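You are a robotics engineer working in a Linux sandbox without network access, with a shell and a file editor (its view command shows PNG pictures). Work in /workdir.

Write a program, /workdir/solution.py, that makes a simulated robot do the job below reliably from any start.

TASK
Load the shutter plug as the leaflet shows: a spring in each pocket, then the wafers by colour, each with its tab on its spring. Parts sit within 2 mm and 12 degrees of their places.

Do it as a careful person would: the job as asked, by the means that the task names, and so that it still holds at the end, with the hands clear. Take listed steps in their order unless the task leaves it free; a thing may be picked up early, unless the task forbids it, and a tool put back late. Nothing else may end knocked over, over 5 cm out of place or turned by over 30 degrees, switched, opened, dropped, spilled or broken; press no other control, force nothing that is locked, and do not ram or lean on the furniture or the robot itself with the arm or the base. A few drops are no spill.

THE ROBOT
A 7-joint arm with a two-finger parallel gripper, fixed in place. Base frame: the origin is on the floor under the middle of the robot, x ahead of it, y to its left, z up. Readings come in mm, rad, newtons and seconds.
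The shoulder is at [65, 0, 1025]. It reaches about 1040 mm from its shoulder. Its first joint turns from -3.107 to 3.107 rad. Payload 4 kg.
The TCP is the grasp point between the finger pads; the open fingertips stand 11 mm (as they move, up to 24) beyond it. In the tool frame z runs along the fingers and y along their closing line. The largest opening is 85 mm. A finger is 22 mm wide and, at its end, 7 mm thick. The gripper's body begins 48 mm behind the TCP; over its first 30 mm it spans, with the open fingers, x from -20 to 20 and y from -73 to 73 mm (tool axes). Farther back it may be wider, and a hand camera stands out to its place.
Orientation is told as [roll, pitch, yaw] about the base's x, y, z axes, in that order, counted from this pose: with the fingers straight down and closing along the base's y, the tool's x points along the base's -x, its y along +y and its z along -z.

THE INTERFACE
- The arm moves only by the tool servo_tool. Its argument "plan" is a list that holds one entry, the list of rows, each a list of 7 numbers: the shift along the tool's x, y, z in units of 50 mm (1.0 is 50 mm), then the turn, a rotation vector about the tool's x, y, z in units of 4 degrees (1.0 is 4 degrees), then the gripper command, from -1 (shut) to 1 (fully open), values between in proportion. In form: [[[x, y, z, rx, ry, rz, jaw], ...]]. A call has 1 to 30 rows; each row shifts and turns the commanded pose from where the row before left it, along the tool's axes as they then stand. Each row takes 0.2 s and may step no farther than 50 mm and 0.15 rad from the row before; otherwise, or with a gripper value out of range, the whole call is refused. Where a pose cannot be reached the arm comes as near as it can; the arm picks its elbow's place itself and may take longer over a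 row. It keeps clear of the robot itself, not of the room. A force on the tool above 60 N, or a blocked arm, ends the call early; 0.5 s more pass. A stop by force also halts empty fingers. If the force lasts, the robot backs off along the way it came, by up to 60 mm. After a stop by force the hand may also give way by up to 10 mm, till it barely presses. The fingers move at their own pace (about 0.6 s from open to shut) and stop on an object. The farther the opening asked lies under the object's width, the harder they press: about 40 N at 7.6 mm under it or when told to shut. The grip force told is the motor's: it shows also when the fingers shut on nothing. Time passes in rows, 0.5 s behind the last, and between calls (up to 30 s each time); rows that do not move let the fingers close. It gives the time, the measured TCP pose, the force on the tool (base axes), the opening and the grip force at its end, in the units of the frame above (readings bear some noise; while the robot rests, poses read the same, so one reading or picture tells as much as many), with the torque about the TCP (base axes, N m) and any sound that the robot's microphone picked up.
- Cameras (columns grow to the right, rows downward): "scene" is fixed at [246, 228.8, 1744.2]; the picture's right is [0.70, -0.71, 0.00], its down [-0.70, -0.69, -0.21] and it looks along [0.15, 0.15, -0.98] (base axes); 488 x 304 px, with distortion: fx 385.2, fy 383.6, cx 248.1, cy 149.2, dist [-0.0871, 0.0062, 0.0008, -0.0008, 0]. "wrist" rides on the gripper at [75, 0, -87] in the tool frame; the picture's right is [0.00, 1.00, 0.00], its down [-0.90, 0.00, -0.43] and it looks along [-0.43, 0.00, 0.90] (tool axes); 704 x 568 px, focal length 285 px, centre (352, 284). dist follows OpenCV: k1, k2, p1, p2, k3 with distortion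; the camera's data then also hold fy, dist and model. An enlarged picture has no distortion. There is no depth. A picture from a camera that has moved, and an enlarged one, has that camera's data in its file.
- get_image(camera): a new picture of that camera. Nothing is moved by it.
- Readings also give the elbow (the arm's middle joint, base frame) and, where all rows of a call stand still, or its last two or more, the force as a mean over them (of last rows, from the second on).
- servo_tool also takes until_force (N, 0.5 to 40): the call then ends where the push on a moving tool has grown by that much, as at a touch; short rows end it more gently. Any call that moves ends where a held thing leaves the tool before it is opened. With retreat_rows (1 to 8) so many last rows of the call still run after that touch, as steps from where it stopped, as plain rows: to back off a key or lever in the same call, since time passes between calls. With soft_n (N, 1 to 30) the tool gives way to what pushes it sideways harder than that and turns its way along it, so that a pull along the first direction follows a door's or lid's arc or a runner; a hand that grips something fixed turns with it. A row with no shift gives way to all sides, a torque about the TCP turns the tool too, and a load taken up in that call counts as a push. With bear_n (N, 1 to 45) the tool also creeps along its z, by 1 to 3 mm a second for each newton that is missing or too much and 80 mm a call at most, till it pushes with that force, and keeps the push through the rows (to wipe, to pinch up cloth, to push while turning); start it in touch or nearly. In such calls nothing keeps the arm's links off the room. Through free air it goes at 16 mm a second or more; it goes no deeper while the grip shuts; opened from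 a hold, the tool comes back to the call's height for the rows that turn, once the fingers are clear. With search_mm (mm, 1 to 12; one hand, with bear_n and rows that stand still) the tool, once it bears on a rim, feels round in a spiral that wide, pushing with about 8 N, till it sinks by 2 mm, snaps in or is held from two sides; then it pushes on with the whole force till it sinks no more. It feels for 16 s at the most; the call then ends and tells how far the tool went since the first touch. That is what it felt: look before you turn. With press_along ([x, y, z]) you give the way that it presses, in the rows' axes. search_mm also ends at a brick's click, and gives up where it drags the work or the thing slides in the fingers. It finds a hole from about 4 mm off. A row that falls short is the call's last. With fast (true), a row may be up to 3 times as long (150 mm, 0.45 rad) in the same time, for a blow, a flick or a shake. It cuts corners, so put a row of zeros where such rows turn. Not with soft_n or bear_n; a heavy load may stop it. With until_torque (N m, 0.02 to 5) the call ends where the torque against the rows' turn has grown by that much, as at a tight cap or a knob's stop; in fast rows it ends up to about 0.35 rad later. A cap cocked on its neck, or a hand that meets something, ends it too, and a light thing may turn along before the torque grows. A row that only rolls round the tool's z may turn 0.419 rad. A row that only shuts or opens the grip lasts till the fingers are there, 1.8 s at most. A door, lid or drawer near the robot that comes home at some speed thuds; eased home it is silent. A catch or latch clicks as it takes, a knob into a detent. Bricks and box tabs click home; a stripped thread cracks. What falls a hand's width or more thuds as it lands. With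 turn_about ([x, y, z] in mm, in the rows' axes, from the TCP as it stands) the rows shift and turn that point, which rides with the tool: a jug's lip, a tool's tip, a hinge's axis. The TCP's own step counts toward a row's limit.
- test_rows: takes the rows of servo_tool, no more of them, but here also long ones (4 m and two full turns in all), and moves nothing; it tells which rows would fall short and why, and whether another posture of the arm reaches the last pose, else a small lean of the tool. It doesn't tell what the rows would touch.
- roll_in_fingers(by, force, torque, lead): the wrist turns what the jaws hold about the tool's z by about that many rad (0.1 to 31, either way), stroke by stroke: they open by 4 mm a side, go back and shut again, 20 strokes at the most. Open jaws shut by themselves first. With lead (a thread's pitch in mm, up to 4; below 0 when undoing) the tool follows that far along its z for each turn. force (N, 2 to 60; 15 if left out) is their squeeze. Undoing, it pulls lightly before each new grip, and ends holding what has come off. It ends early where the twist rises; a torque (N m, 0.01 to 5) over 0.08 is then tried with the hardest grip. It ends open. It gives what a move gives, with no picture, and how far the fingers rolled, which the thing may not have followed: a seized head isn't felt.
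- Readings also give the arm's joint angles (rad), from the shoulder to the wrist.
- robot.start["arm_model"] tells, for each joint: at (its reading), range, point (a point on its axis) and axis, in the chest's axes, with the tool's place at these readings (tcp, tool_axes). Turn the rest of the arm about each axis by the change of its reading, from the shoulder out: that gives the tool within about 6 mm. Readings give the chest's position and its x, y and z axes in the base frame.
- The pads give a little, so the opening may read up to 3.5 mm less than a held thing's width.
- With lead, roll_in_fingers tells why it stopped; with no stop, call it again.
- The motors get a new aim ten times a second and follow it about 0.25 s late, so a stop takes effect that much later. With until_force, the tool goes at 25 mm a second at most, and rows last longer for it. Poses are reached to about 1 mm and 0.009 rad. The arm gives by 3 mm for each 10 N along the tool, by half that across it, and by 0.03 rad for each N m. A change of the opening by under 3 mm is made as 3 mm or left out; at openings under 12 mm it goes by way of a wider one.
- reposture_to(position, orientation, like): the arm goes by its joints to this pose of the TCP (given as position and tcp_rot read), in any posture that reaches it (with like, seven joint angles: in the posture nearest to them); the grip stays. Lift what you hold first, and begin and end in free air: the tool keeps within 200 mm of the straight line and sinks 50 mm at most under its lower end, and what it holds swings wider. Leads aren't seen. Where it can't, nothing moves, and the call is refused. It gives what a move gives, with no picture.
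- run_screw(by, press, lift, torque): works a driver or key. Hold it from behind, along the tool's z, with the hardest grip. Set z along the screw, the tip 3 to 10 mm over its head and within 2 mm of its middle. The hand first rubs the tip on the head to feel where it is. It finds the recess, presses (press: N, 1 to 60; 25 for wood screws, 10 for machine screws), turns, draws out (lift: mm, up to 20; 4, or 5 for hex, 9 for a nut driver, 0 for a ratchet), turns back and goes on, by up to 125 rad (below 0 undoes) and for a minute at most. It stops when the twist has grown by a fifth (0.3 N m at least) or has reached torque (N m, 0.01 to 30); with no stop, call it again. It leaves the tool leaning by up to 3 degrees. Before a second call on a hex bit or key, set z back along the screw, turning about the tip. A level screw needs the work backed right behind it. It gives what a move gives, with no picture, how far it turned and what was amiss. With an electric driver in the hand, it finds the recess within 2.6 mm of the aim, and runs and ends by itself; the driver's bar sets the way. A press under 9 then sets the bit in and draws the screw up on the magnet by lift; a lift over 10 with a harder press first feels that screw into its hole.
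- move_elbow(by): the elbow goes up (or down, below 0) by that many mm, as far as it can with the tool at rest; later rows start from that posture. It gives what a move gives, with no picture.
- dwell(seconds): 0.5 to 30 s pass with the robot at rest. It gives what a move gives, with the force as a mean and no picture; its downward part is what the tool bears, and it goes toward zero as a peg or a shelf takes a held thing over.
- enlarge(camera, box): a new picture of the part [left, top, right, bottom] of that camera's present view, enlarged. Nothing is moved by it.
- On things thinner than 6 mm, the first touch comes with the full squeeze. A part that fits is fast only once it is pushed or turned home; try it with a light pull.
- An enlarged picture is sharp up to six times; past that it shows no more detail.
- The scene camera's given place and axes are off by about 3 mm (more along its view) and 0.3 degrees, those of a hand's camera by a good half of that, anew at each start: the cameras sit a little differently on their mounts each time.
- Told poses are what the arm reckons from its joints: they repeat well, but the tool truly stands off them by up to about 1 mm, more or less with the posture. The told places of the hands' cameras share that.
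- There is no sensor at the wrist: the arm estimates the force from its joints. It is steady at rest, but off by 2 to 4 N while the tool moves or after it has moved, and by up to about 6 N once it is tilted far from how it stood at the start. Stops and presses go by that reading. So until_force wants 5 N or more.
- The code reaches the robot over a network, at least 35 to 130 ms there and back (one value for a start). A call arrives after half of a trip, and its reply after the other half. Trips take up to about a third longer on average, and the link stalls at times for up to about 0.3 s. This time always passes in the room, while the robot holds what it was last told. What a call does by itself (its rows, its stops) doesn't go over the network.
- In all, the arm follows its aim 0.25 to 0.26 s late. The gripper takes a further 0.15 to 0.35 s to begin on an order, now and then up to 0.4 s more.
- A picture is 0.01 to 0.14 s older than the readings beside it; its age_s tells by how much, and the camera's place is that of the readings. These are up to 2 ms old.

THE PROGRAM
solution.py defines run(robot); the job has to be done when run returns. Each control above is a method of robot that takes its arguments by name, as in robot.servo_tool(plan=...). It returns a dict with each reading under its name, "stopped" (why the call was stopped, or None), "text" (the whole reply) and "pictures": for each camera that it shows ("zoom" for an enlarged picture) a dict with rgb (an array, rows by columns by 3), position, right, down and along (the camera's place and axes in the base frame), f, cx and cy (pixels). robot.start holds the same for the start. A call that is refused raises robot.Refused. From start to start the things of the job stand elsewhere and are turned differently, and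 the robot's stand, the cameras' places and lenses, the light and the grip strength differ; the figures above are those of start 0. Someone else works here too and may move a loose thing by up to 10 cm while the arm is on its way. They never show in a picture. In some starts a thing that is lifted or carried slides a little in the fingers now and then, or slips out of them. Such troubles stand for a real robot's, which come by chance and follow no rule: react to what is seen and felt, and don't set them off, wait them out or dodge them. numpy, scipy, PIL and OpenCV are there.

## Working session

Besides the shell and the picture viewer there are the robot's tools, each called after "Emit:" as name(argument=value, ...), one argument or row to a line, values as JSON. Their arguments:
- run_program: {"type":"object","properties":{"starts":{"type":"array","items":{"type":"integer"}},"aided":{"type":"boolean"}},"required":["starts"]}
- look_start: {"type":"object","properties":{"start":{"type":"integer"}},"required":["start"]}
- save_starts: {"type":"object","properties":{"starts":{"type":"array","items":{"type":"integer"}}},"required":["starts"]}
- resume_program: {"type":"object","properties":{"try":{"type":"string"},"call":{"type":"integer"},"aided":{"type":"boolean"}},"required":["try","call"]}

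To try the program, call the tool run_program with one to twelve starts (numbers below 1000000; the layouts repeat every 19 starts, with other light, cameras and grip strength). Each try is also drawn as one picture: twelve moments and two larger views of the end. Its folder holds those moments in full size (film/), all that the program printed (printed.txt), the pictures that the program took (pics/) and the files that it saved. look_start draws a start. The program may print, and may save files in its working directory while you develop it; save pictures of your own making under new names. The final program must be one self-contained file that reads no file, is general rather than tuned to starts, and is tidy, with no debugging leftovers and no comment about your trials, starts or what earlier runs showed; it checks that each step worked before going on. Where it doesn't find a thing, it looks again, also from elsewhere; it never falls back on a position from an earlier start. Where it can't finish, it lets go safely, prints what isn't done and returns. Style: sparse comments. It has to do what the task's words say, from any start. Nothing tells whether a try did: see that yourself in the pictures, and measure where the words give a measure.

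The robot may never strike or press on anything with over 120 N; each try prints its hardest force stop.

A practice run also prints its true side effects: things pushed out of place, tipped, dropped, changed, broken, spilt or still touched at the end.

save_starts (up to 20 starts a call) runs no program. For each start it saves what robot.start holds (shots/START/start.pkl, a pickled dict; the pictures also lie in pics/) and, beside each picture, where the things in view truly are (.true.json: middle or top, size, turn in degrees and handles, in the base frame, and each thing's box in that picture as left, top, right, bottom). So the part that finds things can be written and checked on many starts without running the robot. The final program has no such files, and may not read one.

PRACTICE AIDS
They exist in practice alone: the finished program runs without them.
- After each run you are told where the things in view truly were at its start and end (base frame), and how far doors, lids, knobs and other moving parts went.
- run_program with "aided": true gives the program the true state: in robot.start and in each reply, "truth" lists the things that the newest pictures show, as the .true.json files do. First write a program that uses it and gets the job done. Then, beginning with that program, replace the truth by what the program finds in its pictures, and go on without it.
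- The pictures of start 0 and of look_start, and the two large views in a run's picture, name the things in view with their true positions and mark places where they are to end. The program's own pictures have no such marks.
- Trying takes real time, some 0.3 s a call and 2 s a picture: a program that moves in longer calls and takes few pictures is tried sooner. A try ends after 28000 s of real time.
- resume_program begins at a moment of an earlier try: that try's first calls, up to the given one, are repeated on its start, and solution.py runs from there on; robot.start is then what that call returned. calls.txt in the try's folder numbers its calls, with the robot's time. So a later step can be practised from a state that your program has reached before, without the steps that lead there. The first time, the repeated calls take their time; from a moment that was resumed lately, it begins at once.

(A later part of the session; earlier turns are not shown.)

```bash
cd /workdir; cat src/c_arm.py; cat src/z_dev.py; cat src/x_sq.py; cat src/x_drop.py
```

```text
SHOULDER, HAND, REACH = np.array([65.0, 0, 1025]), 309.5, 722.0
NEAREST, READY = 275.0, [380, 300, 1040]


def azimuth(point):
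    return bearing(point - [60, 0, 0])


def bearing(direction):
    return np.degrees(np.arctan2(direction[1], direction[0]))


def stretch(p, R):
    """How far the wrist is from the shoulder, with the tool at this pose."""
    return np.linalg.norm(p - HAND * R[:, 2] - SHOULDER)


def within_reach(p, R, reach=REACH):
    """The place p, drawn in toward the robot as far as the arm needs."""
    wrist = p - HAND * R[:, 2] - SHOULDER
    excess = np.hypot(*wrist[:2]) - np.sqrt(reach ** 2 - wrist[2] ** 2)
    return p - max(excess, 0) * unit(wrist * [1, 1, 0])


def jaw_for(gap):
    return gap / 42.5 - 1


class Missed(Exception):
    """A step did not work; it may be tried again."""


class Arm:
    """Moves the tool, keeps track of the commanded pose and takes pictures."""

    def __init__(self, robot):
        self.robot, self.mount, self.jaw = robot, CAM_AT, 1.0
        self.read(robot.start, sync=True)
        self.wide = robot.get_image(camera='wrist')['pictures']['wrist']

    def read(self, reply, sync=False):
        self.reply, self.gap = reply, reply['finger_gap']
        self.p = np.array(reply['position'], float)
        self.R = Rot.from_euler('xyz', reply['tcp_rot']).as_matrix() @ FLIP
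        if sync or reply['stopped']:
            self.aim_p, self.aim_R = self.p.copy(), self.R.copy()

    def at(self, offset):
        return self.p + self.R @ np.asarray(offset, float)

    def yaw(self):
        return np.degrees(np.arctan2(-self.aim_R[0, 1], self.aim_R[1, 1]))

    def row(self, shift=(0, 0, 0), turn=(0, 0, 0)):
        shift, turn = np.round(shift, 1), np.round(turn, 1)
        self.aim_p = self.aim_p + self.aim_R @ shift
        self.aim_R = self.aim_R @ Rot.from_rotvec(turn, degrees=True).as_matrix()
        return [float(v) for v in (*(shift / 50), *(turn / 4), self.jaw)]

    def send(self, rows, hold=2):
        rows = rows + [self.row()] * hold
        for k in range(0, len(rows), 30):
            self.read(self.robot.servo_tool(plan=[rows[k:k + 30]]))
            if self.reply['stopped']:
                raise Missed(self.reply['stopped'])

    def path(self, p, yaw=None, lean=0.0):
        p0, R0 = self.aim_p, self.aim_R
        turn, tilt = 0.0, np.zeros(3)
        if yaw is not None:
            # Turn the way round that keeps the last joint in its range.
            wrist = np.degrees(self.reply['joint angles'][6]) - 180 + azimuth(p0)
            now = wrist + wrap(self.yaw() - wrist)
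            turn = azimuth(p) - 180 + wrap(yaw - azimuth(p) + 180) - now
            tilt = Rot.from_matrix(R0.T @ down(now, lean)).as_rotvec(degrees=True)
        count = int(np.ceil(max(1, np.linalg.norm(p - p0) / 45, np.hypot(turn, np.linalg.norm(tilt)) / 8)))
        rows = []
        for f in np.arange(1, count + 1) / count:
            R = rz(turn * f) @ R0 @ Rot.from_rotvec(tilt * f, degrees=True).as_matrix()
            rows.append(self.row(self.aim_R.T @ (p0 + (p - p0) * f - self.aim_p),
                                 Rot.from_matrix(self.aim_R.T @ R).as_rotvec(degrees=True)))
        return rows

    def go(self, p, yaw=None, lean=0.0, over=None):
        """Moves through free air: straight, or up, across at no less than the height over, and down."""
        p, rows = np.asarray(p, float), []
        if over is not None:
            top = max(over, min(p[2], over + 170))
            if top - self.aim_p[2] > 2:
                rows += self.path(within_reach(np.append(self.aim_p[:2], top), self.aim_R)) + [self.row()]
            if top - p[2] > 2:
                rows += self.path(within_reach(np.append(p[:2], top), down(yaw, lean)), yaw, lean) + [self.row()]
                yaw = None
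        for _ in range(3):
            self.send(rows + self.path(p, yaw, lean), 2)
            rows = []
            if self.astray():
                self.send([], 5)
            if self.astray():
                log('astray', self.p, self.aim_p, self.reply['joint angles'], self.reply['contact_force'])  #D
                if np.linalg.norm(self.reply['contact_force']) > 10:
                    self.send(self.path(self.p))
                self.read(self.reply, sync=True)
                raise Missed('the arm did not get there')
            off = self.R.T @ (self.p - self.aim_p)
            twist = Rot.from_matrix(self.aim_R.T @ self.R).as_rotvec()
            self.aim_p = self.aim_p + self.R @ (off - off.clip(-0.5, 0.5))
            self.aim_R = self.aim_R @ Rot.from_rotvec(twist - twist.clip(-0.0045, 0.0045)).as_matrix()
            if np.linalg.norm(self.p - p) < 1.6:
                break

    def astray(self):
        return np.linalg.norm(self.p - self.aim_p) > 4 or Rot.from_matrix(self.aim_R.T @ self.R).magnitude() > 0.03

    def shift(self, x, y, z, step=3, hold=2):
        """A slow move by whole millimetres along the tool's axes; gives how far it fell short."""
        before, way = self.p, np.array([x, y, z], float)
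        count = int(np.ceil(abs(way).max() / step))
        marks = np.round(way * np.arange(count + 1)[:, None] / count)
        self.send([self.row(d) for d in np.diff(marks, axis=0)], hold)
        return way - self.R.T @ (self.p - before)

    def align(self, offset, goal):
        """Brings a point of the tool to the goal, level with it to a tenth of a millimetre.

        The motors take whole millimetres, so the rest is made by a short rise with the tool tilted.
        """
        before = self.p
        self.send([self.row((0.5, 0.5, 0.5))], 3)
        rows = [self.row(np.where(self.R.T @ (self.p - before) > 0.5, 0.2, -0.2))]
        for _ in range(3):
            miss = self.R.T @ (goal - self.at(offset))
            if not rows and abs(miss[:2]).max() < 0.25 and abs(miss[2]) < 0.75:
                break
            whole = np.round(miss)
            tilt = np.round(2 * np.degrees((miss - whole)[:2] / 10)) / 2
            turn = np.array([tilt[1], -tilt[0], 0])
            rows += [self.row((0, 0, -4)), self.row(turn=turn), self.row((0, 0, -10)), self.row(turn=-turn),
                     self.row(whole * [1, 1, 0]), self.row((0, 0, 10)), self.row((0, 0, 4 + whole[2]))]
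            self.send(rows, 3)
            rows = []
        self.aim_p = self.p.copy()

    def lower(self, *steps):
        """Goes on along the fingers step by step; False as soon as something holds the tool up."""
        short = 0.0
        for step in steps:
            short += self.shift(0, 0, step)[2]
            log('lower', step, round(short, 1), self.p, self.reply['contact_force'])  #D
            if short > 1.3:
                return False
        return True

    def touch(self, step, most, needed=True):
        """Goes on by equal steps, most mm at most, till something holds the tool up; it stays in light touch."""
        short, length = 0.0, np.linalg.norm(step)
        for _ in range(int(most / length)):
            short += self.shift(*step) @ step / length
            log('touch', round(short, 1), self.p, self.reply['contact_force'])  #D
            if short > 1.2:
                return self.send([self.row(-np.round(np.multiply(step, (short - 1.2) / length)))])
        if needed:
            raise Missed('nothing was touched')

    def rise(self, z):
        """Goes up toward this height, as far as the arm can."""
        self.send(self.path(within_reach(np.append(self.aim_p[:2], max(self.p[2], z)), self.aim_R, REACH + 10)), 4)
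        self.read(self.reply, sync=self.astray())

    def unwind(self):
        """Brings the elbow back up if it has swung to the side."""
        if abs(self.reply['joint angles'][2]) > 0.7:
            self.rise(READY[2])
            if self.p[2] < READY[2] - 150:
                raise Missed('the arm does not rise')
            try:
                self.read(self.robot.reposture_to(position=READY, orientation=[0, 0, -1.57],
                                                  like=[0.75, 0.3, 0, 1.5, 0, 1.35, 0.8]), sync=True)
            except self.robot.Refused:
                pass

    def grip(self, gap):
        self.jaw = jaw_for(gap)
        self.send([], 6)

    def look(self, point=None, width=118):
        """A picture from the hand camera; with a point, enlarged round it."""
        if point is None:
            pic = self.robot.get_image(camera='wrist')['pictures']['wrist']
        else:
            pic = self.zoom(self.R.T @ (point - self.p), width)
        return View(pic, self.at(self.mount), self.R @ CAM_AXES)

    def zoom(self, offset, width):
        size = np.array(self.wide['rgb'].shape[1::-1])
        box = np.round(width * size / size[0])
        corner = np.clip(np.round(View(self.wide, self.mount, CAM_AXES).px(offset) - box / 2), 0, size - box)
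        reply = self.robot.enlarge(camera='wrist', box=[int(v) for v in (*corner, *(corner + box))])
        return reply['pictures']['zoom']


import sys, pickle, traceback, time
_tag = ['v']; _n = [0]
def tag(t, n=1): _tag[:] = [t] * n + ['v']
def log(*a): print(*a)
_zoom, _look, _run = Arm.zoom, Arm.look, run
def _look2(self, *a, **k):
    v = _look(self, *a, **k); _n[0] += 1
    name = _tag.pop(0) if _tag[0] != 'v' else sys._getframe(1).f_code.co_name
    name = f'v{_n[0]:03d}_{name}'
    cv2.imwrite(name + '.png', v.rgb[..., ::-1].astype(np.uint8))
    pickle.dump(dict(f=v.f[0], cx=v.c[0] + .5, cy=v.c[1] + .5, at=v.at, axes=v.axes, p=self.p, R=self.R, mount=self.mount, gap=self.gap), open(name + '.pkl', 'wb'))
    print(f'      [{name} t={self.reply["t"]}]')
    return v
Arm.look = _look2
_read = Arm.read
def _read2(self, reply, sync=False):
    _read(self, reply, sync)
    if reply['stopped']: print('   STOP', reply['t'], reply['stopped'], reply['position'], reply['finger_gap'])
Arm.read = _read2
def run(robot):
    out = sys.stdout; sys.stdout = open('log.txt', 'w', buffering=1); np.set_printoptions(suppress=True, precision=2, linewidth=200, legacy='1.25')
    t0 = time.time()
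    try: _run(robot)
    except Exception: traceback.print_exc(file=sys.stdout); out.write('CRASH\n')
    print('real time', time.time() - t0); sys.stdout = out

SQ = [5]
_grip = Arm.grip
def _grip2(self, gap):
    _grip(self, 11.4 - SQ[0] if abs(gap - 6.4) < 1e-6 else gap)
Arm.grip = _grip2
def work(self):
    a = self.arm
    self.find_plug(); self.learn_bench(); self.measure_plug(self.yaw - 90)
    self.search_for(patches, 16, TILES)
    self.racked_wafer('copper'); self.metals = {}
    held = self.fetch_wafer(1)
    place, heading = self.free_place()
    self.set_down(place, held, heading + 90)
    spot, n, last = place, 0, None
    for trial in range(40):
        a.unwind()
        found = self.sight_wafer(spot, 'brass')
        if not found:
            self.spots = []; self.dismissed = []; self.survey(spot)
            spot = min(self.spots, key=lambda s: np.linalg.norm(s - place)); continue
        seen, middle, turn = found
        if last: log('RESULT', last, 'up' if turn[2, 1] > 0.9 else 'fell %.0f' % ((middle - place) @ rz(heading)[:, 0])); last = None
        if n >= 12: return
        body = WAFER @ turn.T + middle; spot = place
        try:
            if abs(turn[2, 2]) < 0.7:
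                d = turn[:, 2] * np.sign(turn[:, 2] @ rz(heading)[:, 0]); d[2] = 0
                a.jaw = -1; z = body[:, 2].max() - 3
                p = np.append(middle[:2], z)
                self.move(p - 18 * d, [0, 0, TIP], bearing(d)); a.shift(-12, 0, 0, 2); a.shift(0, 0, -20, 5)
                spot = middle + 10 * d
            elif np.linalg.norm(middle - place) < 25 and abs(wrap(bearing(turn[:, 1]) - heading)) < 20:
                SQ[0] = (2, 5, 9)[n % 3]; bias = (-3.5, -7, 0, -3.5)[n // 3]; n += 1
                h = bearing(turn[:, 1]); point = np.append(middle[:2], self.bench) - 1.8 * rz(h)[:, 0]
                last = (SQ[0], bias)
                self.take_by_corner(point, h, 11.4)
                foot = middle - 11 * turn[:, 1] - point
                self.set_down(place, CORNER + down(h, LEAN).T @ foot * [1, 0, 1], h, LEAN - 90 + bias, False)
            else:
                SQ[0] = 5
                self.shift_wafer(self.things_round(seen, body), body, turn, place, heading)
        except Missed as m:
            log('RESULT', last, 'slip', a.reply['t'], str(m)[:30]); last = None
            a.rise(a.p[2] + 25); a.grip(14)
Job.work = work

def work(self):
    a = self.arm
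    self.find_plug(); self.learn_bench(); self.measure_plug(self.yaw - 90)
    self.search_for(patches, 16, sorted(TILES, key=lambda tile: np.hypot(tile[0] - 100, tile[1] + 60)))
    rng = np.random.default_rng(int(abs(self.plug[0] * 100)))
    for slot in range(4):
        state = dict(dropped=False)
        def step():
            held = self.fetch_wafer(slot)
            if not state['dropped']:
                state['dropped'] = True
                here = a.p.copy(); rack = self.rack[0] if self.rack else here
                spot = [here, self.place(40, -24, 0), here, self.place(10, -70, 0), (rack + self.plug) / 2][rng.integers(5)]
                spot = np.append(spot[:2] + rng.uniform(-8, 8, 2), self.bench + rng.uniform(52, 66))
                self.move(spot, held, self.yaw - 90 + rng.uniform(-60, 60), rng.choice([0, 6])); a.grip(14); a.send([], 4)
                log('DROPPED', slot, CODE[slot], (spot - self.plug) @ rz(self.yaw), a.reply['t'])
                a.jaw = -1; a.send([], 4)
                raise Missed('dropped on purpose')
            self.seat_wafer(slot, held)
            log('SEATED', slot, a.reply['t'])
            return False
        self.repeat(step, 'wafers')
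Job.work = work
```

```bash
cd /workdir; sed -n 300,415p src/d_job.py
```

```text
                spot = self.spots.pop(0)
                found = self.sight_spring(spot)
                if found:
                    view, point, yaw, floor = found
                    if yaw is None and floor == self.bench and not lean_for(point):
                        return self.take_standing(view, point, floor)
                    if all(np.linalg.norm(point - other) > 4 for other in self.awkward):
                        self.awkward.append(point)
            elif self.awkward and (len(self.awkward) >= wanted or not self.tiles):
                self.set_right(self.awkward.pop(0))
            else:
                self.survey_on('further spring')

    def seat_spring(self, slot, held):
        """Lowers the spring just outside its pocket, draws it in against the pocket's wall and lets it down."""
        arm, side = self.arm, side_of(slot)
        goal = lambda: self.place((slot - 2.5) * PITCH, side * (POCKET_Y + 1.4), 13.9)
        self.move(goal() + 14 * UP, held, self.yaw)
        self.check_hold(4.0)
        tag('held')  #D
        self.follow_plug(arm.look(self.place(0, 0, 10), 130))
        for along in (0, 0.6, -0.6, 1.2, -1.2):
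            arm.align(held + [along, 0, 0], goal())
            log('slot', slot, along, (arm.at(held) - self.plug) @ rz(self.yaw))  #D
            if arm.lower(6):
                arm.shift(0, -2 * side, 0)
                log('drawn', (arm.at(held) - self.plug) @ rz(self.yaw))  #D
                if side * (arm.at(held) - self.plug) @ rz(self.yaw)[:, 1] > POCKET_Y - 0.1:
                    arm.shift(0, -side, 0)
                if arm.lower(3) or arm.at(held)[2] < self.plug[2] + 5.8:
                    log('release', (arm.at(held) - self.plug) @ rz(self.yaw), arm.reply['contact_force'])  #D
                    arm.grip(AJAR)
                    arm.shift(0, 0, -20, 5, 0)
                    return
            log('blocked at', (arm.at(held) - self.plug) @ rz(self.yaw))  #D
            tag('sblock'); arm.look(self.place(0, 0, 10), 130)  #D
            arm.shift(0, 0, -round(goal()[2] - arm.at(held)[2] + 2))
            self.check_hold(4.0)
        raise Missed('the spring does not go into its pocket')

    def inspect(self, yaw):
        """Looks straight down on the plug, which may have slid in its cradle; gives the picture, its place and yaw."""
        self.arm.jaw = jaw_for(AJAR)
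        for _ in range(2):
            view = self.look_down(self.place(0, 0, 9), CLOSE_LOOK, yaw, 140)
            plug, turn, share = max((fit_plug(view, self.place(slid, 0, 0), self.yaw, 12, self.open, stiff=20.0)
                                     for slid in range(-8, 9, 2)), key=lambda fit: fit[2])
            slid = (plug - self.plug) @ rz(self.yaw)[:, 0]
            log('slid', slid, share)  #D
            if share > 0.5:
                self.plug = self.place(slid * (abs(slid) > 0.7), 0, 0)
                return view, plug, turn
            self.find_plug()
            self.measure_plug(yaw)
        raise Missed('the plug is not seen clearly')

    def reseat_spring(self, slot):
        """Feels for a spring that stands out of its pocket and, if there is one, puts it in anew."""
        arm, offset = self.arm, np.array([7.5, 0, TIP])
        mouth = self.place((slot - 2.5) * PITCH, side_of(slot) * POCKET_Y, PLUG_R + 0.7)
        arm.jaw = jaw_for(AJAR)
        self.move(mouth + 16 * UP, offset, self.yaw)
        arm.align(offset, mouth + 12 * UP)
        arm.lower(6, 3, 3)
        self.held = offset + [0, 0, 7]
        arm.grip(0)
        arm.shift(0, 0, -15, 5, 0)
        log('perched', slot, arm.gap)  #D
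        if arm.gap > 2:
            self.seat_spring(slot, self.held)
        else:
            self.felt.add(slot)

    def next_spring(self):
        """Loads one more spring; False when all are in."""
        tag('check')  #D
        view, plug, yaw = self.inspect(self.yaw)
        states = pocket_states(view, [plug + rz(yaw) @ [(slot - 2.5) * PITCH, side_of(slot) * POCKET_Y, 7.5]
                                      for slot in range(6)])
        empty = [slot for slot in SPRING_ORDER if states[slot] == 'empty']
        perched = [slot for slot in SPRING_ORDER if states[slot] == 'perched' and slot not in self.felt]
        if perched:
            self.reseat_spring(perched[0])
        elif empty:
            self.felt.discard(empty[0])
            self.seat_spring(empty[0], self.fetch_spring(len(empty)))
        return bool(perched or empty)

    def repeat(self, step, what):
        """Repeats a step till it finds nothing left to do."""
        self.misses = 0
        while self.misses < 14 and self.arm.reply['t'] < 3000:
            try:
                if self.missed is not None:
                    self.recover()
                if not step():
                    return
            except Missed as miss:
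                print('Trying again:', miss)
                log('MISSED', miss, self.arm.p, self.arm.gap, self.arm.reply['joint angles'])  #D
                self.misses += 1
                if self.missed is None:
                    self.missed = self.arm.p
        raise Unfinished(f'not all {what} are in')

    def recover(self):
        """Backs off after a miss and puts down what is still held."""
        arm = self.arm
        arm.rise(arm.p[2] + 25)
        tag('missed'); arm.look(arm.at([5, 0, 35]), 200)  #D
        if arm.gap > 1 and arm.reply['grasp_force'] > 5:
            self.missed, heading = self.free_place()
            self.set_down(self.missed, self.held, heading)
        arm.unwind()
        self.dismissed, self.rack = [], None
        self.survey(self.missed)
```

```bash
cd /workdir; cat src/a_head.py; cat sm.sh sw.sh
```

```text
"""Loads the shutter plug: six springs into the pockets, then six wafers by colour."""
from itertools import product

import cv2
import numpy as np
from scipy.ndimage import distance_transform_edt, gaussian_filter1d, map_coordinates
from scipy.optimize import least_squares
from scipy.spatial import cKDTree
from scipy.spatial.transform import Rotation as Rot

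FLIP = np.diag([-1.0, 1.0, -1.0])
UP = np.array([0.0, 0.0, 1.0])
CAM_AT = np.array([75.1, 0.0, -87.9])
CAM_AXES = np.array([[0, 1, 0], [-0.9025, 0, -0.4307], [-0.4307, 0, 0.9025]]).T
TIP = 24.0


def rz(deg):
    return Rot.from_euler('z', deg, degrees=True).as_matrix()


def down(yaw, lean=0.0):
    return rz(yaw) @ FLIP @ Rot.from_euler('y', lean, degrees=True).as_matrix()


def wrap(deg):
    return (deg + 180) % 360 - 180


def unit(v):
    return v / np.linalg.norm(v, axis=-1, keepdims=True)


def blur(img, sigma):
    return cv2.GaussianBlur(img, (0, 0), sigma)


class View:
    """A picture with its camera's place."""

    def __init__(self, pic, at, axes):
        self.rgb = pic['rgb'].astype(np.float32)
        self.grey = self.rgb.mean(2)
        self.f = np.array([pic['f'], pic.get('fy', pic['f'])])
        self.c = np.array([pic['cx'], pic['cy']]) - 0.5
        self.at, self.axes = np.asarray(at, float), axes

    def px(self, points):
        q = (np.asarray(points) - self.at) @ self.axes
        return self.c + self.f * q[..., :2] / np.maximum(q[..., 2:], 1e-3)

    def ray(self, uv):
        return self.axes @ np.append((np.asarray(uv) - self.c) / self.f, 1.0)

    def lift(self, point, z):
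        """The point at height z on the line of sight through the given one."""
        return self.at + (point - self.at) * (z - self.at[2]) / (point[2] - self.at[2])

    def sample(self, points, img=None):
        uv = self.px(points).astype(np.float32)
        return cv2.remap(self.rgb if img is None else img, uv[..., 0], uv[..., 1], cv2.INTER_LINEAR,
                         borderMode=cv2.BORDER_REPLICATE)

    def inside(self, points, margin=0):
        uv = self.px(points)
        return ((uv >= margin) & (uv < np.array(self.grey.shape[::-1]) - 1 - margin)).all(-1)


def edge_offsets(img, uv, normal, span):
    """Where brightness rises most steeply along each normal, and how steeply."""
    t = np.arange(-span, span + 0.01, 0.5)
    line = uv[:, None] + normal[:, None] * t[None, :, None]
    side = normal[:, None, ::-1] * [-1, 1]
    profile = np.mean([map_coordinates(img, (line + k * side).T[::-1], order=1, mode='nearest').T
                       for k in (-2, -1, 0, 1, 2)], axis=0)
    rise = gaussian_filter1d(profile, 2, axis=1, order=1, mode='nearest') * 2
    k, i = np.clip(rise.argmax(1), 1, len(t) - 2), np.arange(len(uv))
    a, b, c = rise[i, k - 1], rise[i, k], rise[i, k + 1]
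    return t[k] + 0.5 * np.clip(0.5 * (a - c) / np.minimum(a - 2 * b + c, -1e-9), -1, 1), b


def fit_edges(view, model, x, reach, stiff=0.0, light=None):
    """Fits model(x) -> (edge points, steps toward their bright side); x[:3] is a shift.

    Returns x and the share of the points that lie on an edge.
    """
    img = np.log((view.grey if light is None else light) + 12)

    def shown(x):
        points, steps = model(x)
        uv = view.px(points)
        return uv, unit(view.px(points + 0.02 * steps) - uv)

    x = np.array(x, float)
    if reach:
        gy, gx = (np.clip(g, -0.04, 0.04) for g in np.gradient(blur(img, 2.5)))
        uv, normal = shown(x)
        shifts = np.mgrid[-reach:reach + 1:3, -reach:reach + 1:3].reshape(2, -1).T
        u, v = np.clip(uv.round().astype(int) + shifts[:, None], 0, np.array(img.shape[::-1]) - 1).T
        best = shifts[(gx[v, u].T @ normal[:, 0] + gy[v, u].T @ normal[:, 1]).argmax()]
        depth = (model(x)[0].mean(0) - view.at) @ view.axes[:, 2]
        x[:3] += view.axes[:, :2] @ (best / view.f) * depth
    start = x.copy()
    for span in (9, 5, 3):
        uv, normal = shown(x)
        off, rise = edge_offsets(img, uv, normal, span)
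        seen = (rise > 0.015) & view.inside(model(x)[0], 3)
        if seen.sum() < 12:
            return x, 0.0
        goal = uv + normal * off[:, None]
        misfit = lambda x: ((view.px(model(x)[0]) - goal) * normal).sum(1)[seen]
        x = least_squares(lambda x: np.append(misfit(x), stiff * (x - start)), x, loss='cauchy', f_scale=0.7).x
    return x, float((abs(misfit(x)) < 1.2).sum() / len(seen))


def find_mount(pic):
    """The hand camera's true place in the tool frame, from the side faces of the shut fingers."""
    rows = []
    for s in (-1, 1):
        rows += [(s * 5.7, z, -s, 0) for z in np.arange(-11, 6, 0.5)]
        rows += [(s * 5.7, z, s, 0) for z in np.arange(14, 20, 0.5)]
        rows += [(s * y, -13.35, 0, 1) for y in np.arange(1.6, 5.3, 0.2)]
        rows += [(s * y, 20.7, 0, 1) for y in np.arange(0.02, 0.5, 0.025)]
    rows = np.array(rows)
    points, steps = np.insert(rows[:, :2], 0, 11, axis=1), np.insert(rows[:, 2:], 0, 0, axis=1)
    model = lambda x: (points * [1, 1 + x[3] / 5.7, 1] + x[:3], steps)
    view = View(pic, CAM_AT, CAM_AXES)
    x, share = max((fit_edges(view, model, [-d / 2, 0, d, 0], 90) for d in (0, -3, 3)), key=lambda fit: fit[1])
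    return CAM_AT - x[:3], share


PITCH, PLUG_R, POCKET_Y, AXIS_HEIGHT, SPRING_TOP = 6.5, 11.0, 7.8, 36.0, 10.2


def side_of(slot):
    return 1 if slot % 2 == 0 else -1


def slot_edges(slots, pockets):
    """Rims of these slots and pockets in the plug's frame: x from the blue end, y to the first pocket."""
    rows = []
    for slot in slots:
        x, s = (slot - 2.5) * PITCH, side_of(slot)
        for y in np.arange(-5.5, 5.3, 0.5):
            rows.append((x - s * 1.3, s * y, -s, 0))
            if abs(y) > 3.9:
                rows.append((x + s * 1.3, s * y, s, 0))
        rows += [(x + d, -s * 6.05, 0, -s) for d in (-0.7, -0.35, 0, 0.35, 0.7)]
    for slot in pockets:
        x, s = (slot - 2.5) * PITCH, side_of(slot)
        for a in np.radians(np.arange(-130, 131, 10)):
            rows.append((x + 2.3 * np.sin(a), s * (POCKET_Y + 2.3 * np.cos(a)), np.sin(a), s * np.cos(a)))
    x, y, nx, ny = np.array(rows).T
    z = np.sqrt(PLUG_R ** 2 - y ** 2)
    return np.stack([x, y, z], 1), np.stack([nx, ny, -ny * y / z], 1)


def fit_plug(view, centre, yaw, reach, slots=range(6), pockets=range(6), stiff=0.0):
    points, steps = slot_edges(slots, pockets)
    facing = (unit(points * [0, 1, 1]) * unit((view.at - centre) @ rz(yaw))).sum(1) > 0.3
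    points, steps = points[facing], steps[facing]
    x, share = fit_edges(view, lambda x: (points @ rz(x[3]).T + x[:3], steps @ rz(x[3]).T), [*centre, yaw], reach,
                         stiff * np.array([0, 0, 1, 1]))
    return x[:3], x[3], share
#!/bin/bash
for d in /workdir/runs/$1_start*; do echo "== ${d##*/}"; grep -E "MISSED|astray|blocked|stuck|Not done|Error|rise|real|^free|perched|^corner held|^flat held" $d/log.txt | cut -c1-170; grep -E "^tabs|^pockets" $d/log.txt | tail -1; grep "^pressed" $d/log.txt | awk '{printf "%.1f ", $2}'; echo; done
#!/bin/bash
for d in /workdir/runs/$1_start${2:-*}; do echo "=== ${d##*/}"; grep -E "^(DROPPED|SEATED|MISSED|pose|shift|flat held|corner held|set down|stuck|pressed|pulled|blocked|Not done|Traceback|.*Error|astray|release|real)" $d/log.txt | cut -c1-${3:-130} | sed -E 's/([0-9]\.[0-9]{2})[0-9]+/\1/g'; done
```

```bash
cd /workdir; cat src/b_see.py
```

```text
class Map:
    """A picture laid flat on the level plane through centre; its axes are turned by yaw."""

    def __init__(self, view, centre, yaw, half, res):
        self.centre, self.axes, self.res = np.array(centre, float), rz(yaw)[:, :2], res
        self.mid = np.round(np.broadcast_to(half, 2) / res)
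        cols, rows = np.meshgrid(np.arange(2 * self.mid[0] + 1), np.arange(2 * self.mid[1] + 1))
        self.points = self.place(np.stack([cols, rows], -1))
        shrink = res * view.f[0] / np.linalg.norm(self.centre - view.at)
        self.rgb = view.sample(self.points, blur(view.rgb, 0.4 * shrink) if shrink > 1.3 else None)
        self.grey = self.rgb.mean(2)
        self.seen = view.inside(self.points)

    def place(self, cell):
        return self.centre + (np.asarray(cell) - self.mid) * self.res @ self.axes.T

    def away(self, point):
        return np.linalg.norm((self.points - point)[..., :2], axis=-1)

    def disc(self, width):
        return cv2.getStructuringElement(cv2.MORPH_ELLIPSE, (int(width / self.res) | 1,) * 2)

    def wider_than(self, mask, width):
        return cv2.morphologyEx(mask.astype(np.uint8), cv2.MORPH_OPEN, self.disc(width)) > 0

    def broad(self, mask, width):
        """The parts of a mask that are wider than this, with their fringes."""
        return cv2.dilate(self.wider_than(mask, width).astype(np.uint8), self.disc(width / 2)) > 0


def warmth(rgb):
    return np.log((rgb[..., 0] + 4) / (rgb[..., 2] + 4))


def peaks(score, least, apart, most=40):
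    """Local maxima as (score, [column, row]), the best first."""
    score, found = score.copy(), []
    while len(found) < most:
        _, top, _, cell = cv2.minMaxLoc(score)
        if top < least:
            break
        found.append((top, np.array(cell, float)))
        cv2.circle(score, cell, int(apart), -1e9, -1)
    return found


def turned(shape, deg, half, res):
    """A square template of shape(x, y), turned by deg."""
    t = np.arange(-round(half / res), round(half / res) + 1) * res
    x, y = np.meshgrid(t, t)
    c, s = np.cos(np.radians(deg)), np.sin(np.radians(deg))
    return shape(c * x + s * y, c * y - s * x).astype(np.float32)


def best_turn(img, shape, angles, half, res, allowed=None):
    """(score, cell, angle) where the turned template answers most strongly."""
    best = (-np.inf, None, None)
    for deg in angles:
        score = cv2.filter2D(img, -1, turned(shape, deg, half, res), borderType=cv2.BORDER_REPLICATE)
        _, top, _, cell = cv2.minMaxLoc(score, None if allowed is None else allowed.astype(np.uint8))
        if top > best[0]:
            best = (top, np.array(cell, float), deg)
    return best


def contrast(inner, outer):
    """A template that gives the mean over inner less the mean over the rest of outer."""
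    rest = outer & ~inner
    return inner / inner.sum() - rest / rest.sum()


def blue_spots(view, bench):
    """Places that may be the plug's blue end, the nearest to the robot first."""
    flat = Map(view, np.append(view.at[:2], bench + 45), 0, 450, 1.5)
    blue = (warmth(flat.rgb) < -0.55) & (flat.rgb[..., 2] > 45) & flat.seen
    count, _, stats, cells = cv2.connectedComponentsWithStats(blue.astype(np.uint8))
    spots = [flat.place(cells[k]) for k in range(1, count) if 40 < stats[k, cv2.CC_STAT_AREA] * flat.res ** 2 < 600]
    return sorted(spots, key=np.linalg.norm)


def slot_pattern(x, y):
    holes = np.zeros(x.shape, bool)
    for slot in range(6):
        dx = x - (slot - 2.5) * PITCH
        holes |= (abs(dx) < 1.3) & (abs(y) < 6) | (np.hypot(dx, y - side_of(slot) * POCKET_Y) < 2.3)
    return contrast(holes, (abs(x) < 21) & (abs(y) < 10.5))


def plug_grey(view, plug, yaw):
    return np.median(Map(view, plug + 9 * UP, yaw, (20, 9), 0.3).rgb.reshape(-1, 3), axis=0)


def rough_plug(view, ring):
    """Centre and yaw of the slot pattern beside the blue end."""
    flat = Map(view, ring, 0, 60, 0.4)
    _, cell, yaw = best_turn(-np.log(flat.grey + 12), slot_pattern, range(0, 180, 3), 24, flat.res,
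                             abs(flat.away(ring) - 26) < 10)
    centre = flat.place(cell)
    if (centre - ring) @ rz(yaw)[:, 0] < 0:
        yaw -= 180
    return centre - 9 * UP, yaw


class Wood:
    """Tells the bench top from the things on it by its colour."""

    def __init__(self, rgb, neutral):
        self.neutral, warm = neutral, warmth(rgb)
        wood = warm > np.percentile(warm, 70) - 0.2
        self.warm, self.grey = np.median(warm[wood]), np.median(rgb.mean(-1)[wood])

    def level(self, flat):
        """The bench's brightness in this picture."""
        wood = (abs(warmth(flat.rgb) - self.warm) < 0.15) & (flat.grey > 0.5 * self.grey) & flat.seen
        return np.median(flat.grey[wood]) if wood.mean() > 0.03 else self.grey

    def other(self, flat):
        rgb = blur(flat.rgb, 0.8)
        return ((warmth(rgb) < self.warm - 0.27) | (rgb.mean(2) < 0.4 * self.level(flat))) & flat.seen

    def dark(self, flat):
        return self.other(flat) & (flat.grey < 0.85 * self.level(flat))

    def metal(self, flat):
        """From 0 to 1, how much each cell looks like copper, brass or lit steel."""
        rgb, level = blur(flat.rgb, 0.7), self.level(flat)
        grey, warm = rgb.mean(2), warmth(rgb) - self.warm
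        around = np.maximum(cv2.medianBlur(grey.astype(np.uint8), int(32 / flat.res) | 1), level)
        green = np.log((rgb[..., 1] + 4) / (rgb[..., 0] + 4) * self.neutral[0] / self.neutral[1])
        lit = np.maximum((grey / level - 0.8) / 0.2, np.where(flat.broad(warm < -0.2, 9), 0.35, 1))
        steel = np.minimum.reduce([(-warm - 0.1) / 0.2, lit, (0.1 - green) / 0.04])
        steel *= ~flat.broad((warm < -0.2) & (lit > 0.35), 9)
        bright = np.minimum((grey / around - 1.13) / 0.14, (0.2 - green) / 0.04)
        return np.maximum.reduce([(warm - 0.2) / 0.15, steel, bright]).clip(0, 1).astype(np.float32) * flat.seen

    def paper(self, flat):
        paper = (warmth(flat.rgb) < self.warm - 0.2) & (flat.grey > 1.15 * self.level(flat)) & flat.seen
        return flat.wider_than(paper, 13)


def wire(flat, wood):
    """How much each cell stands out as fine bright wire."""
    return cv2.morphologyEx(blur(flat.rgb[..., 2], 0.6), cv2.MORPH_TOPHAT, flat.disc(1.7)) / wood.grey


def glints(flat, wood):
    return blur(wire(flat, wood), 1.3 / flat.res) / 0.04


def patches(flat, wood):
    metal = wood.metal(flat) > 0.7
    return blur(np.float32(metal & ~flat.broad(metal, 7.5)), 3.5 / flat.res) / 0.12


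def spots_in(view, bench, wood, sign, apart):
    """Places on the bench, away from the leaflet, where the sign of a part reaches 1."""
    middle = view.lift(view.at + view.ray(np.array(view.grey.shape[::-1]) / 2), bench + 8)
    flat = Map(view, middle, 0, 0.68 * (view.at[2] - bench) * 704 / view.f[0], 0.33)
    score, paper = sign(flat, wood) * view.inside(flat.points, 8), wood.paper(flat)
    spots = [flat.place(cell) for _, cell in peaks(score, 1, apart / flat.res, 25)]
    return [spot for spot in spots if paper[(flat.away(spot) < 35) & flat.seen].mean() < 0.08]


def ring_at(view, near, reach):
    """Centre of the coil seen end-on at the height of near, and how clearly it shows."""
    flat = Map(view, near, 0, reach + 4, 0.08)
    img = np.log(blur(flat.rgb[..., 2], 0.8) + 12)
    shape = lambda x, y: contrast(abs(np.hypot(x, y) - 1.8) < 0.27, abs(np.hypot(x, y) - 1.8) < 0.85)
    _, cell, _ = best_turn(img, shape, [0], 2.8, flat.res, flat.away(near) < reach)
    a = np.radians(np.arange(0, 360, 10))
    band = lambda *radii: np.mean([map_coordinates(img, cell[::-1, None] + r / flat.res * np.array(
        [np.sin(a), np.cos(a)]), order=1) for r in radii], axis=0)
    rise = band(1.65, 1.8, 1.95) - (band(0.9, 1.1) + band(2.4, 2.6)) / 2
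    return flat.place(cell), np.percentile(rise, 25)


def coil_at(view, near, reach, wood):
    """Centre and yaw of a spring that lies on its side, and how clearly it shows."""
    flat = Map(view, near, 0, reach + 9, 0.15)
    shape = lambda x, y: contrast((abs(x) < 5.5) & (abs(y) < 2.1), (abs(x) < 7.5) & (abs(y) < 4.1))
    score, cell, yaw = best_turn(wire(flat, wood).clip(0, 0.2), shape, range(0, 180, 3), 8.6, flat.res,
                                 flat.away(near) < reach)
    return flat.place(cell), yaw, score


def spring_at(view, floor, reach, wood):
    """(middle of its top, None) of a standing spring, (middle, yaw) of a lying one, or None."""
    top, clear = ring_at(view, floor + SPRING_TOP * UP, reach)
    middle, yaw, score = coil_at(view, floor + 2 * UP, reach, wood)
    log('ring', top, round(clear, 2), 'coil', middle, yaw, round(score, 3))  #D
    if clear > 0.3:
        return top, None
    return (middle, yaw) if score > 0.06 else None


def height_of(view, point, other_view, other_point):
    """The height at which two lines of sight pass each other."""
    rays = np.array([point - view.at, other_view.at - other_point]).T
    return (view.at + rays[:, 0] * np.linalg.lstsq(rays, other_view.at - view.at, rcond=None)[0][0])[2]


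def pocket_shine(view, top):
    """How bright a ring in a pocket's mouth is beside the plug round it."""
    flat = Map(view, top, 0, 8, 0.1)
    img = np.log(flat.grey + 12)
    a = np.radians(np.arange(0, 360, 10))
    cells = np.mgrid[-8:9, -8:9].reshape(2, -1, 1) + flat.mid[0] + 1.8 / flat.res * np.array([[np.sin(a)], [np.cos(a)]])
    return np.percentile(map_coordinates(img, cells, order=1), 25, axis=1).max() - np.median(img)


def pocket_states(view, tops):
    """For each pocket: 'empty', 'filled', or 'perched' for a spring that has not sunk in."""
    rings = [ring_at(view, top, 3) for top in tops]
    offsets = np.array([ring - top for (ring, _), top in zip(rings, tops)])
    seen = np.array([clear > 0.17 for _, clear in rings])
    shift = np.median(offsets[seen], axis=0) if seen.sum() > 2 else np.zeros(3)
    log('pockets', np.array([pocket_shine(view, top + shift) for top in tops]), np.array([r[1] for r in rings]), np.linalg.norm(offsets - shift, axis=1))  #D
    return ['empty' if pocket_shine(view, top + shift) < -0.3 else 'filled' if np.linalg.norm(off - shift) < 1.3
            else 'perched' for top, off in zip(tops, offsets)]


def room_map(flat, things):
    """Gives the distance of points from the nearest thing in a map; below 0 inside one."""
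    room = flat.res * (distance_transform_edt(~things) - distance_transform_edt(things))
    if not things.any():
        room[:] = 99
    cell = lambda points: ((points - flat.centre) @ flat.axes / flat.res + flat.mid)[..., ::-1].T
    return lambda points: map_coordinates(room, cell(np.atleast_2d(points)), order=1, mode='nearest')


def leaflet_area(flat, wood):
    """The part of a map that the standing leaflet covers."""
    paper = wood.paper(flat).astype(np.uint8)
    area = np.zeros_like(paper)
    paper[flat.points[..., :2] @ unit(flat.centre[:2]) < np.linalg.norm(flat.centre[:2])] = 0
    if paper.any():
        cv2.fillConvexPoly(area, cv2.convexHull(cv2.findNonZero(paper)), 1)
    return area > 0


def front_edge(flat):
    """The y, in the map's axes, at which the bench ends toward the robot."""
    rows = np.percentile(flat.grey[:int(flat.mid[1])], 70, axis=1)
    return (gaussian_filter1d(rows, 1.5, order=1).argmax() - flat.mid[1]) * flat.res


RACK_HEIGHT, RACK_PITCH, WAFER_TOP = 19.0, 28.0, 34.0


def rack_shape(x, y):
    ends = contrast((abs(abs(x) - 76) < 10) & (abs(y) < 18), (abs(abs(x) - 81) < 15) & (abs(y) < 28))
    return (ends + contrast((abs(x) < 86) & (abs(y) < 18), (abs(x) < 96) & (abs(y) < 28))) / 2


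def find_rack(view, near, wood):
    """Centre of the top and yaw of the long dark wafer rack, or None."""
    flat = Map(view, near, 0, 330, 2.0)
    dark = cv2.morphologyEx(wood.dark(flat).astype(np.uint8), cv2.MORPH_CLOSE, flat.disc(18)).astype(np.float32)
    on_bench = blur((flat.seen & ~wood.other(flat)).astype(np.float32), 60 / flat.res) > 0.4
    _, cell, yaw = best_turn(dark, rack_shape, range(0, 180, 4), 101, flat.res, on_bench)
    score, cell, yaw = best_turn(dark, rack_shape, np.arange(yaw - 3, yaw + 3.1), 101, flat.res,
                                 flat.away(flat.place(cell)) < 15)
    log('rack score', score)  #D
    return (flat.place(cell), yaw) if score > 0.62 else None


def metal_of(rgb, neutral):
    """Names a wafer's colour, given a grey thing's colour in the same light."""
    r, g, b = np.log((np.asarray(rgb) + 3) / (np.asarray(neutral) + 3))
    if r - b < 0.35:
        return 'steel'
    return 'copper' if r - g > 0.45 * (r - b) else 'brass'


def wafer_from_above(view, near, yaw):
    """The wafer that stands in the rack near a place: (top's middle, yaw, side of its tab, metal) or None."""
    flat = Map(view, near, yaw, 20, 0.2)
    neutral = np.median(flat.rgb[flat.away(near) < 10], axis=0)
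    bright = np.log((flat.rgb + 8) / (neutral + 8)).max(2).clip(0, 0.4)
    shape = lambda x, y: contrast((abs(x) < 1) & (abs(y) < 7), (abs(x) < 2.2) & (abs(y) < 8.3))
    score, cell, turn = best_turn(bright, shape, range(-12, 13, 2), 9, flat.res,
                                  (blur(bright, 4 / flat.res) < 0.15) & (flat.away(near) < 10))
    if score < 0.15:
        return None
    rows = [(s, y, -s, 0) for s in (-1, 1) for y in np.arange(-6.5, 6.6, 0.5)]
    rows = np.array(rows + [(x, s * 7.0, 0, -s) for s in (-1, 1) for x in np.arange(-0.6, 0.61, 0.15)])
    points, steps = np.insert(rows[:, :2], 2, -1.5, axis=1), np.insert(rows[:, 2:], 2, 0, axis=1)
    x, share = fit_edges(view, lambda x: (points @ rz(x[3]).T + x[:3], steps @ rz(x[3]).T),
                         [*flat.place(cell), yaw + turn], 0, np.array([0, 0, 30, 0]), view.rgb.max(2))
    if share < 0.3:
        return None
    centre, yaw = x[:3], x[3]
    # The tab shifts the outline toward one edge of the rack.
    probes = np.array([[(u, s * 17.6, RACK_HEIGHT - WAFER_TOP) for u in range(-8, 9)] for s in (1, -1)])
    probes = probes @ rz(yaw).T + centre
    beyond = abs(np.median(warmth(view.sample(probes)), axis=1) - warmth(neutral)) > 0.25
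    tab = np.sign((np.where(beyond, 1, -1) * view.inside(probes).all(1)) @ [1, -1])
    top = Map(view, centre, yaw, (0.6, 6.6), 0.1).rgb.reshape(-1, 3)
    top = np.median(top[np.argsort(top.max(1))[:len(top) // 2]], axis=0)
    return centre - tab * 1.3 * rz(yaw)[:, 1], yaw, tab, metal_of(top, neutral)


def wafer_from_side(view, top, R, reach):
    """Fits a standing wafer seen edge-on, R's x pointing to the camera; gives its top's middle and the share."""
    rows = [(x, s, 0.3, 0, -s) for s in (-1, 1) for x in np.arange(-5, 5.1, 0.5)]
    rows = np.array(rows + [(s * 5.7, y, 1.2, -s, 0) for s in (-1, 1) for y in np.arange(-0.6, 0.61, 0.06)])
    points, steps = rows[:, :3] @ R.T, rows[:, 3:] @ R[:, :2].T
    found, share = fit_edges(view, lambda x: (points + view.lift(x, top[2]), steps), top, reach, 0.01, view.rgb.max(2))
    return view.lift(found, top[2]), share


def slot_states(view, plug, yaw, neutral):
    """For each slot: None if it is empty, else its wafer's metal and whether the tab lies on the spring."""
    def patch(slot, y, z, half):
        centre = plug + rz(yaw) @ [(slot - 2.5) * PITCH, side_of(slot) * y, z]
        return Map(view, centre, yaw, half, 0.1).rgb.reshape(-1, 3) / neutral.max()

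    states = []
    for slot in range(6):
        top = np.median(np.vstack([patch(slot, y, 12.4, (0.5, 0.8)) for y in (-4.4, 4.4)]), axis=0)
        tab = np.percentile(patch(slot, POCKET_Y, 7.5, 0.9).max(1), 65)
        log('slot', slot, top.max(), tab)  #D
        states.append((metal_of(top * neutral.max(), neutral), tab > 0.8) if top.max() > 0.6 else None)
    return states


def wafer_surface():
    """(points, normals scaled by area) of a wafer: x toward the tab, y toward the top, z across its faces."""
    rim = np.array([(2.6, -11), (5.7, -9.8), (5.7, 4.6), (8.5, 4.6), (8.5, 5.4), (5.7, 7.2), (5.7, 9.8), (2.6, 11),
                    (-2.6, 11), (-5.7, 9.8), (-5.7, -9.8), (-2.6, -11)], np.float32)
    window = np.array([(2.55, -5.2), (-2.55, -5.2), (-2.55, 8), (2.55, 8)], np.float32)
    rows = [(x, y, z, 0, 0, 2.4 * z) for x in (-4.9, -3.35, -1.3, 1.3, 3.35, 4.9) for y in np.linspace(-10, 10, 14)
            for z in (-1, 1) if abs(x) > 2 or not -5.2 < y < 8]
    rows += [(x, y, z, 0, 0, 3 * z) for x, y in ((6.4, 5.2), (6.4, 6.2), (7.6, 5.2)) for z in (-1, 1)]
    for loop in (rim, window):
        for a, b in zip(loop, np.roll(loop, -1, axis=0)):
            count = int(np.ceil(np.linalg.norm(b - a) / 2))
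            area = 2 * (b - a)[::-1] * [1, -1] / count
            rows += [(*(a + (b - a) * (k + 0.5) / count), 0, *area, 0) for k in range(count)]
    rows = np.array(rows, np.float32)
    return rows[:, :3], rows[:, 3:]


WAFER, WAFER_NORMALS = wafer_surface()


class Outlines:
    """The outlines of small metal things in several views of a place."""

    def __init__(self, views, near, bench, wood):
        self.views, self.near, self.bench = views, near, bench
        self.flats = [Map(view, near, 0, 60, 0.25) for view in views]
        self.masks = [wood.metal(flat) for flat in self.flats]
        self.solid = self.hull(36)
        self.raised = self.flats[0].wider_than(wood.other(self.flats[0]), 12)[self.flats[0].away(near) < 25].any()

    def hull(self, half):
        """The points of space that show as metal in all views."""
        grid = np.moveaxis(np.mgrid[-half:half + 1, -half:half + 1, 1:45], 0, -1).reshape(-1, 44, 3)
        grid = grid + [*self.near[:2], self.bench]
        return grid[self.read(grid, self.masks).min(0) > 0.6]

    def read(self, points, images):
        """What each view's image shows at these points."""
        values = []
        for view, flat, img in zip(self.views, self.flats, images):
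            at = (view.at - self.near).astype(np.float32)
            rays = (points - view.at).astype(np.float32)
            u, v = ((at[k] - rays[..., k] * at[2] / rays[..., 2]) / flat.res + int(flat.mid[k]) for k in (0, 1))
            values.append(cv2.remap(img, u, v, cv2.INTER_LINEAR))
        return np.array(values)

    def show(self, middles, turns, images):
        """For wafers in these poses, by view and surface point: its area, how far it faces up, what is seen there."""
        areas = [((unit(view.at - middles)[:, None] @ turns)[:, 0] @ WAFER_NORMALS.T).clip(0) for view in self.views]
        lit = (1.5 * turns[:, 2] @ unit(WAFER_NORMALS).T).clip(0, 1)
        return np.array(areas), lit, self.read(WAFER @ turns.transpose(0, 2, 1) + middles[:, None], images)

    def fit(self, seeds, count=1500):
        """(middle, axes, share of its lit outline that is metal) of the wafer that fits best through the seeds."""
        rng, turns = np.random.default_rng(0), Rot.random(count, random_state=0)
        middles = rng.choice(seeds, count) - turns.apply(rng.choice(WAFER, count))
        flips = Rot.from_rotvec(np.vstack([np.zeros((9, 3)), np.pi * np.eye(3)]))
        for step in np.geomspace(2.5, 0.06, 16):
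            masks, scores = [blur(mask, 0.7 + 1.5 * step) for mask in self.masks], np.full(count, -np.inf)
            for _ in range(int(np.clip(6000 / count, 5, 25))):
                size = step * rng.uniform(0, 1.5, (count, 1))
                moved = middles + size * rng.normal(size=(count, 3))
                spun = Rot.from_rotvec(0.15 * size * rng.normal(size=(count, 3))) * turns * flips[rng.integers(12, size=count)]
                rest = self.bench - (spun.as_matrix()[:, 2] @ WAFER.T).min(1)
                moved[:, 2] = moved[:, 2].clip(rest - 0.5, rest + (45 if self.raised else 1.2))
                areas, lit, metal = self.show(moved, spun.as_matrix(), masks)
                score = (areas * (0.6 + 0.4 * lit) * (metal - 0.15 - 0.35 * lit)).sum((0, 2))
                better = score > scores
                middles[better], turns[better], scores[better] = moved[better], spun[better], score[better]
            count = max(count * 2 // 3, 20)
            keep = np.argsort(-scores)[:count]
            middles, turns = middles[keep], turns[keep]
        areas, lit, metal = self.show(middles[:1], turns[:1].as_matrix(), self.masks)
        return middles[0], turns[0].as_matrix(), (areas * lit * metal).sum() / (areas * lit).sum()

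    def erase(self, middle, turn):
        for view, flat, mask in zip(self.views, self.flats, self.masks):
            cells = [(view.lift(point, self.near[2]) - self.near)[:2] / flat.res + flat.mid
                     for point in 1.15 * WAFER @ turn.T + middle]
            cv2.fillConvexPoly(mask, cv2.convexHull(np.int32(cells)), 0.3)

    def colour(self, middle, turn):
        areas, lit, rgb = self.show(middle[None], turn[None], [flat.rgb for flat in self.flats])
        rgb = rgb[areas * lit > 0.4]
        return np.median(rgb[(rgb.max(1) <= max(240, rgb.max(1).min()))], axis=0)
```

```bash
cd /workdir; ./sw.sh 033 11 | head -80; grep -n "STOP" runs/033_start11/log.txt | head -20
```

```text
=== 033_start11
set down [0.39 0.31 0.4 ]
pose [  0.05 -79.72  11.03] [-0.01  1.    0.02] 0.99 474 brass
pose [ 12.43 -79.95   1.02] [ 0.05 -0.03 -1.  ] 0.96 910 brass
corner held 11.1
pose [ 17.86 -77.91   1.06] [ 0.04 -0.02 -1.  ] 0.96 303 brass
shift 2.03 [ 0.42  0.92 -1.07] 14.19 -24.49
flat held 14.1 [0.12 0.48 0.27]
pose [ 13.1  -89.81   1.28] [ 0.03  0.01 -1.  ] 0.97 339 brass
shift 2.14 [-0.48  0.89 -1.24] 14.19 28.28
flat held 14.1 [ 0.67  0.55 -0.18]
set down [0.89 0.49 0.07]
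pose [ -1.06 -80.55   1.28] [ 0.06 -0.04 -1.  ] 0.96 970 brass
corner held 5.5
pose [ 46.7  -51.37   1.09] [ 0.06 -0.01 -1.  ] 0.96 782 brass
shift 1.86 [ 0.72  0.71 -1.12] 14.17 -45.03
flat held 9.2 [0.55 1.17 1.77]
pose [ 46.56 -48.14   1.3 ] [ 0.04 -0.04 -1.  ] 0.96 759 brass
shift 1.90 [-0.12  0.12 -1.31] 21.98 -134.91
flat held 15.5 [0.87 0.68 1.87]
pose [ 45.64 -47.51   1.15] [ 0.03 -0.02 -1.  ] 0.96 718 brass
shift 1.48 [-0.12  0.12 -1.15] 21.99 44.80
flat held 19.2 [0.21 0.42 0.47]
pose [ 43.33 -47.51   1.18] [ 0.03 -0.03 -1.  ] 0.96 766 brass
shift 1.62 [-0.12  0.12 -1.18] 21.99 44.65
pose [ 37.19 -48.33   1.14] [ 0.07 -0.02 -1.  ] 0.95 739 brass
shift 1.71 [-0.1   0.14 -1.17] 21.99 34.62
flat held 15.9 [0.31 0.54 1.87]
pose [ 36.39 -47.93   1.41] [ 0.03 -0.03 -1.  ] 0.96 723 brass
shift 1.81 [-0.1   0.15 -1.41] 21.99 33.23
flat held 16.6 [0.62 0.42 1.87]
pose [ 36.06 -48.01   0.99] [ 0.02 -0.04 -1.  ] 0.96 764 brass
shift 1.47 [-0.1   0.14 -0.99] 21.98 33.67
flat held 19.6 [ 1.18 -0.19  1.07]
pose [ 32.99 -47.83   1.15] [ 0.04 -0.04 -1.  ] 0.96 733 brass
shift 1.76 [-2.43 -1.39 -1.16] 21.98 33.35
flat held 16.6 [0.93 0.44 1.77]
pose [ 32.82 -47.3    1.22] [ 0.06 -0.02 -1.  ] 0.95 763 brass
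shift 1.68 [-2.45 -1.36 -1.24] 21.99 32.56
flat held 15.9 [0.83 0.34 1.87]
pose [ 32.2  -47.23   1.1 ] [ 0.08 -0.02 -1.  ] 0.96 746 brass
shift 1.68 [-2.42 -1.42 -1.12] 22.00 33.86
flat held 15.5 [0.98 0.58 1.97]
pose [ 32.71 -46.29   0.85] [ 0.05 -0.01 -1.  ] 0.96 693 brass
shift 1.16 [-2.45 -1.37 -0.87] 22.00 32.84
flat held 16.3 [0.43 0.75 1.77]
pose [ 31.63 -45.82   1.04] [ 0.05 -0.03 -1.  ] 0.96 774 brass
shift 1.56 [-4.8  -2.88 -1.05] 21.99 32.76
pose [ 27.32 -44.39   1.12] [ 0.06 -0.02 -1.  ] 0.96 730 brass
shift 1.61 [-4.81 -2.87 -1.14] 22.00 32.58
flat held 15.2 [-0.34  1.52  1.97]
pose [ 26.42 -43.39   1.02] [ 0.04 -0.02 -1.  ] 0.96 718 brass
shift 1.40 [-4.83 -2.85 -1.03] 21.99 32.32
flat held 17.0 [1.13 1.01 1.77]
pose [ 26.14 -43.38   0.82] [ 0.03 -0.01 -1.  ] 0.95 690 brass
shift 1.04 [-4.8  -2.89 -0.83] 22.00 32.78
flat held 17.0 [0.22 0.6  1.77]
pose [ 19.23 -41.45   1.15] [ 0.08 -0.01 -1.  ] 0.95 768 brass
shift 1.42 [-7.11 -4.48 -1.18] 22.00 33.39
flat held 15.5 [1.29 0.78 1.97]
pose [ 18.58 -41.42   1.31] [ 0.08 -0.03 -1.  ] 0.96 775 brass
shift 1.76 [-7.14 -4.42 -1.34] 21.99 32.95
real time 475.26
86:   STOP 140.3 stopped in row 11: the held thing left the tool; the commanded pose is now the measured one [359.2, 341.1, 791.2] 9.2
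99:   STOP 172.8 stopped in row 6: the held thing left the tool; the commanded pose is now the measured one [370.6, 331.6, 840.8] 7.0
194:   STOP 389.6 stopped in row 5: the held thing left the tool; the commanded pose is now the measured one [423.7, 323.9, 770.4] 15.9
216:   STOP 446.1 stopped in row 5: the held thing left the tool; the commanded pose is now the measured one [422.5, 324.8, 766.2] 17.0
281:   STOP 593.2 stopped in row 4: the held thing left the tool; the commanded pose is now the measured one [415.7, 330.5, 770.1] 15.9
389:   STOP 829.7 stopped in row 4: the held thing left the tool; the commanded pose is now the measured one [409.9, 332.7, 766.1] 16.6
497:   STOP 1062.6 stopped in row 1: the held thing left the tool; the commanded pose is now the measured one [401.2, 343.9, 766.5] 18.1
```

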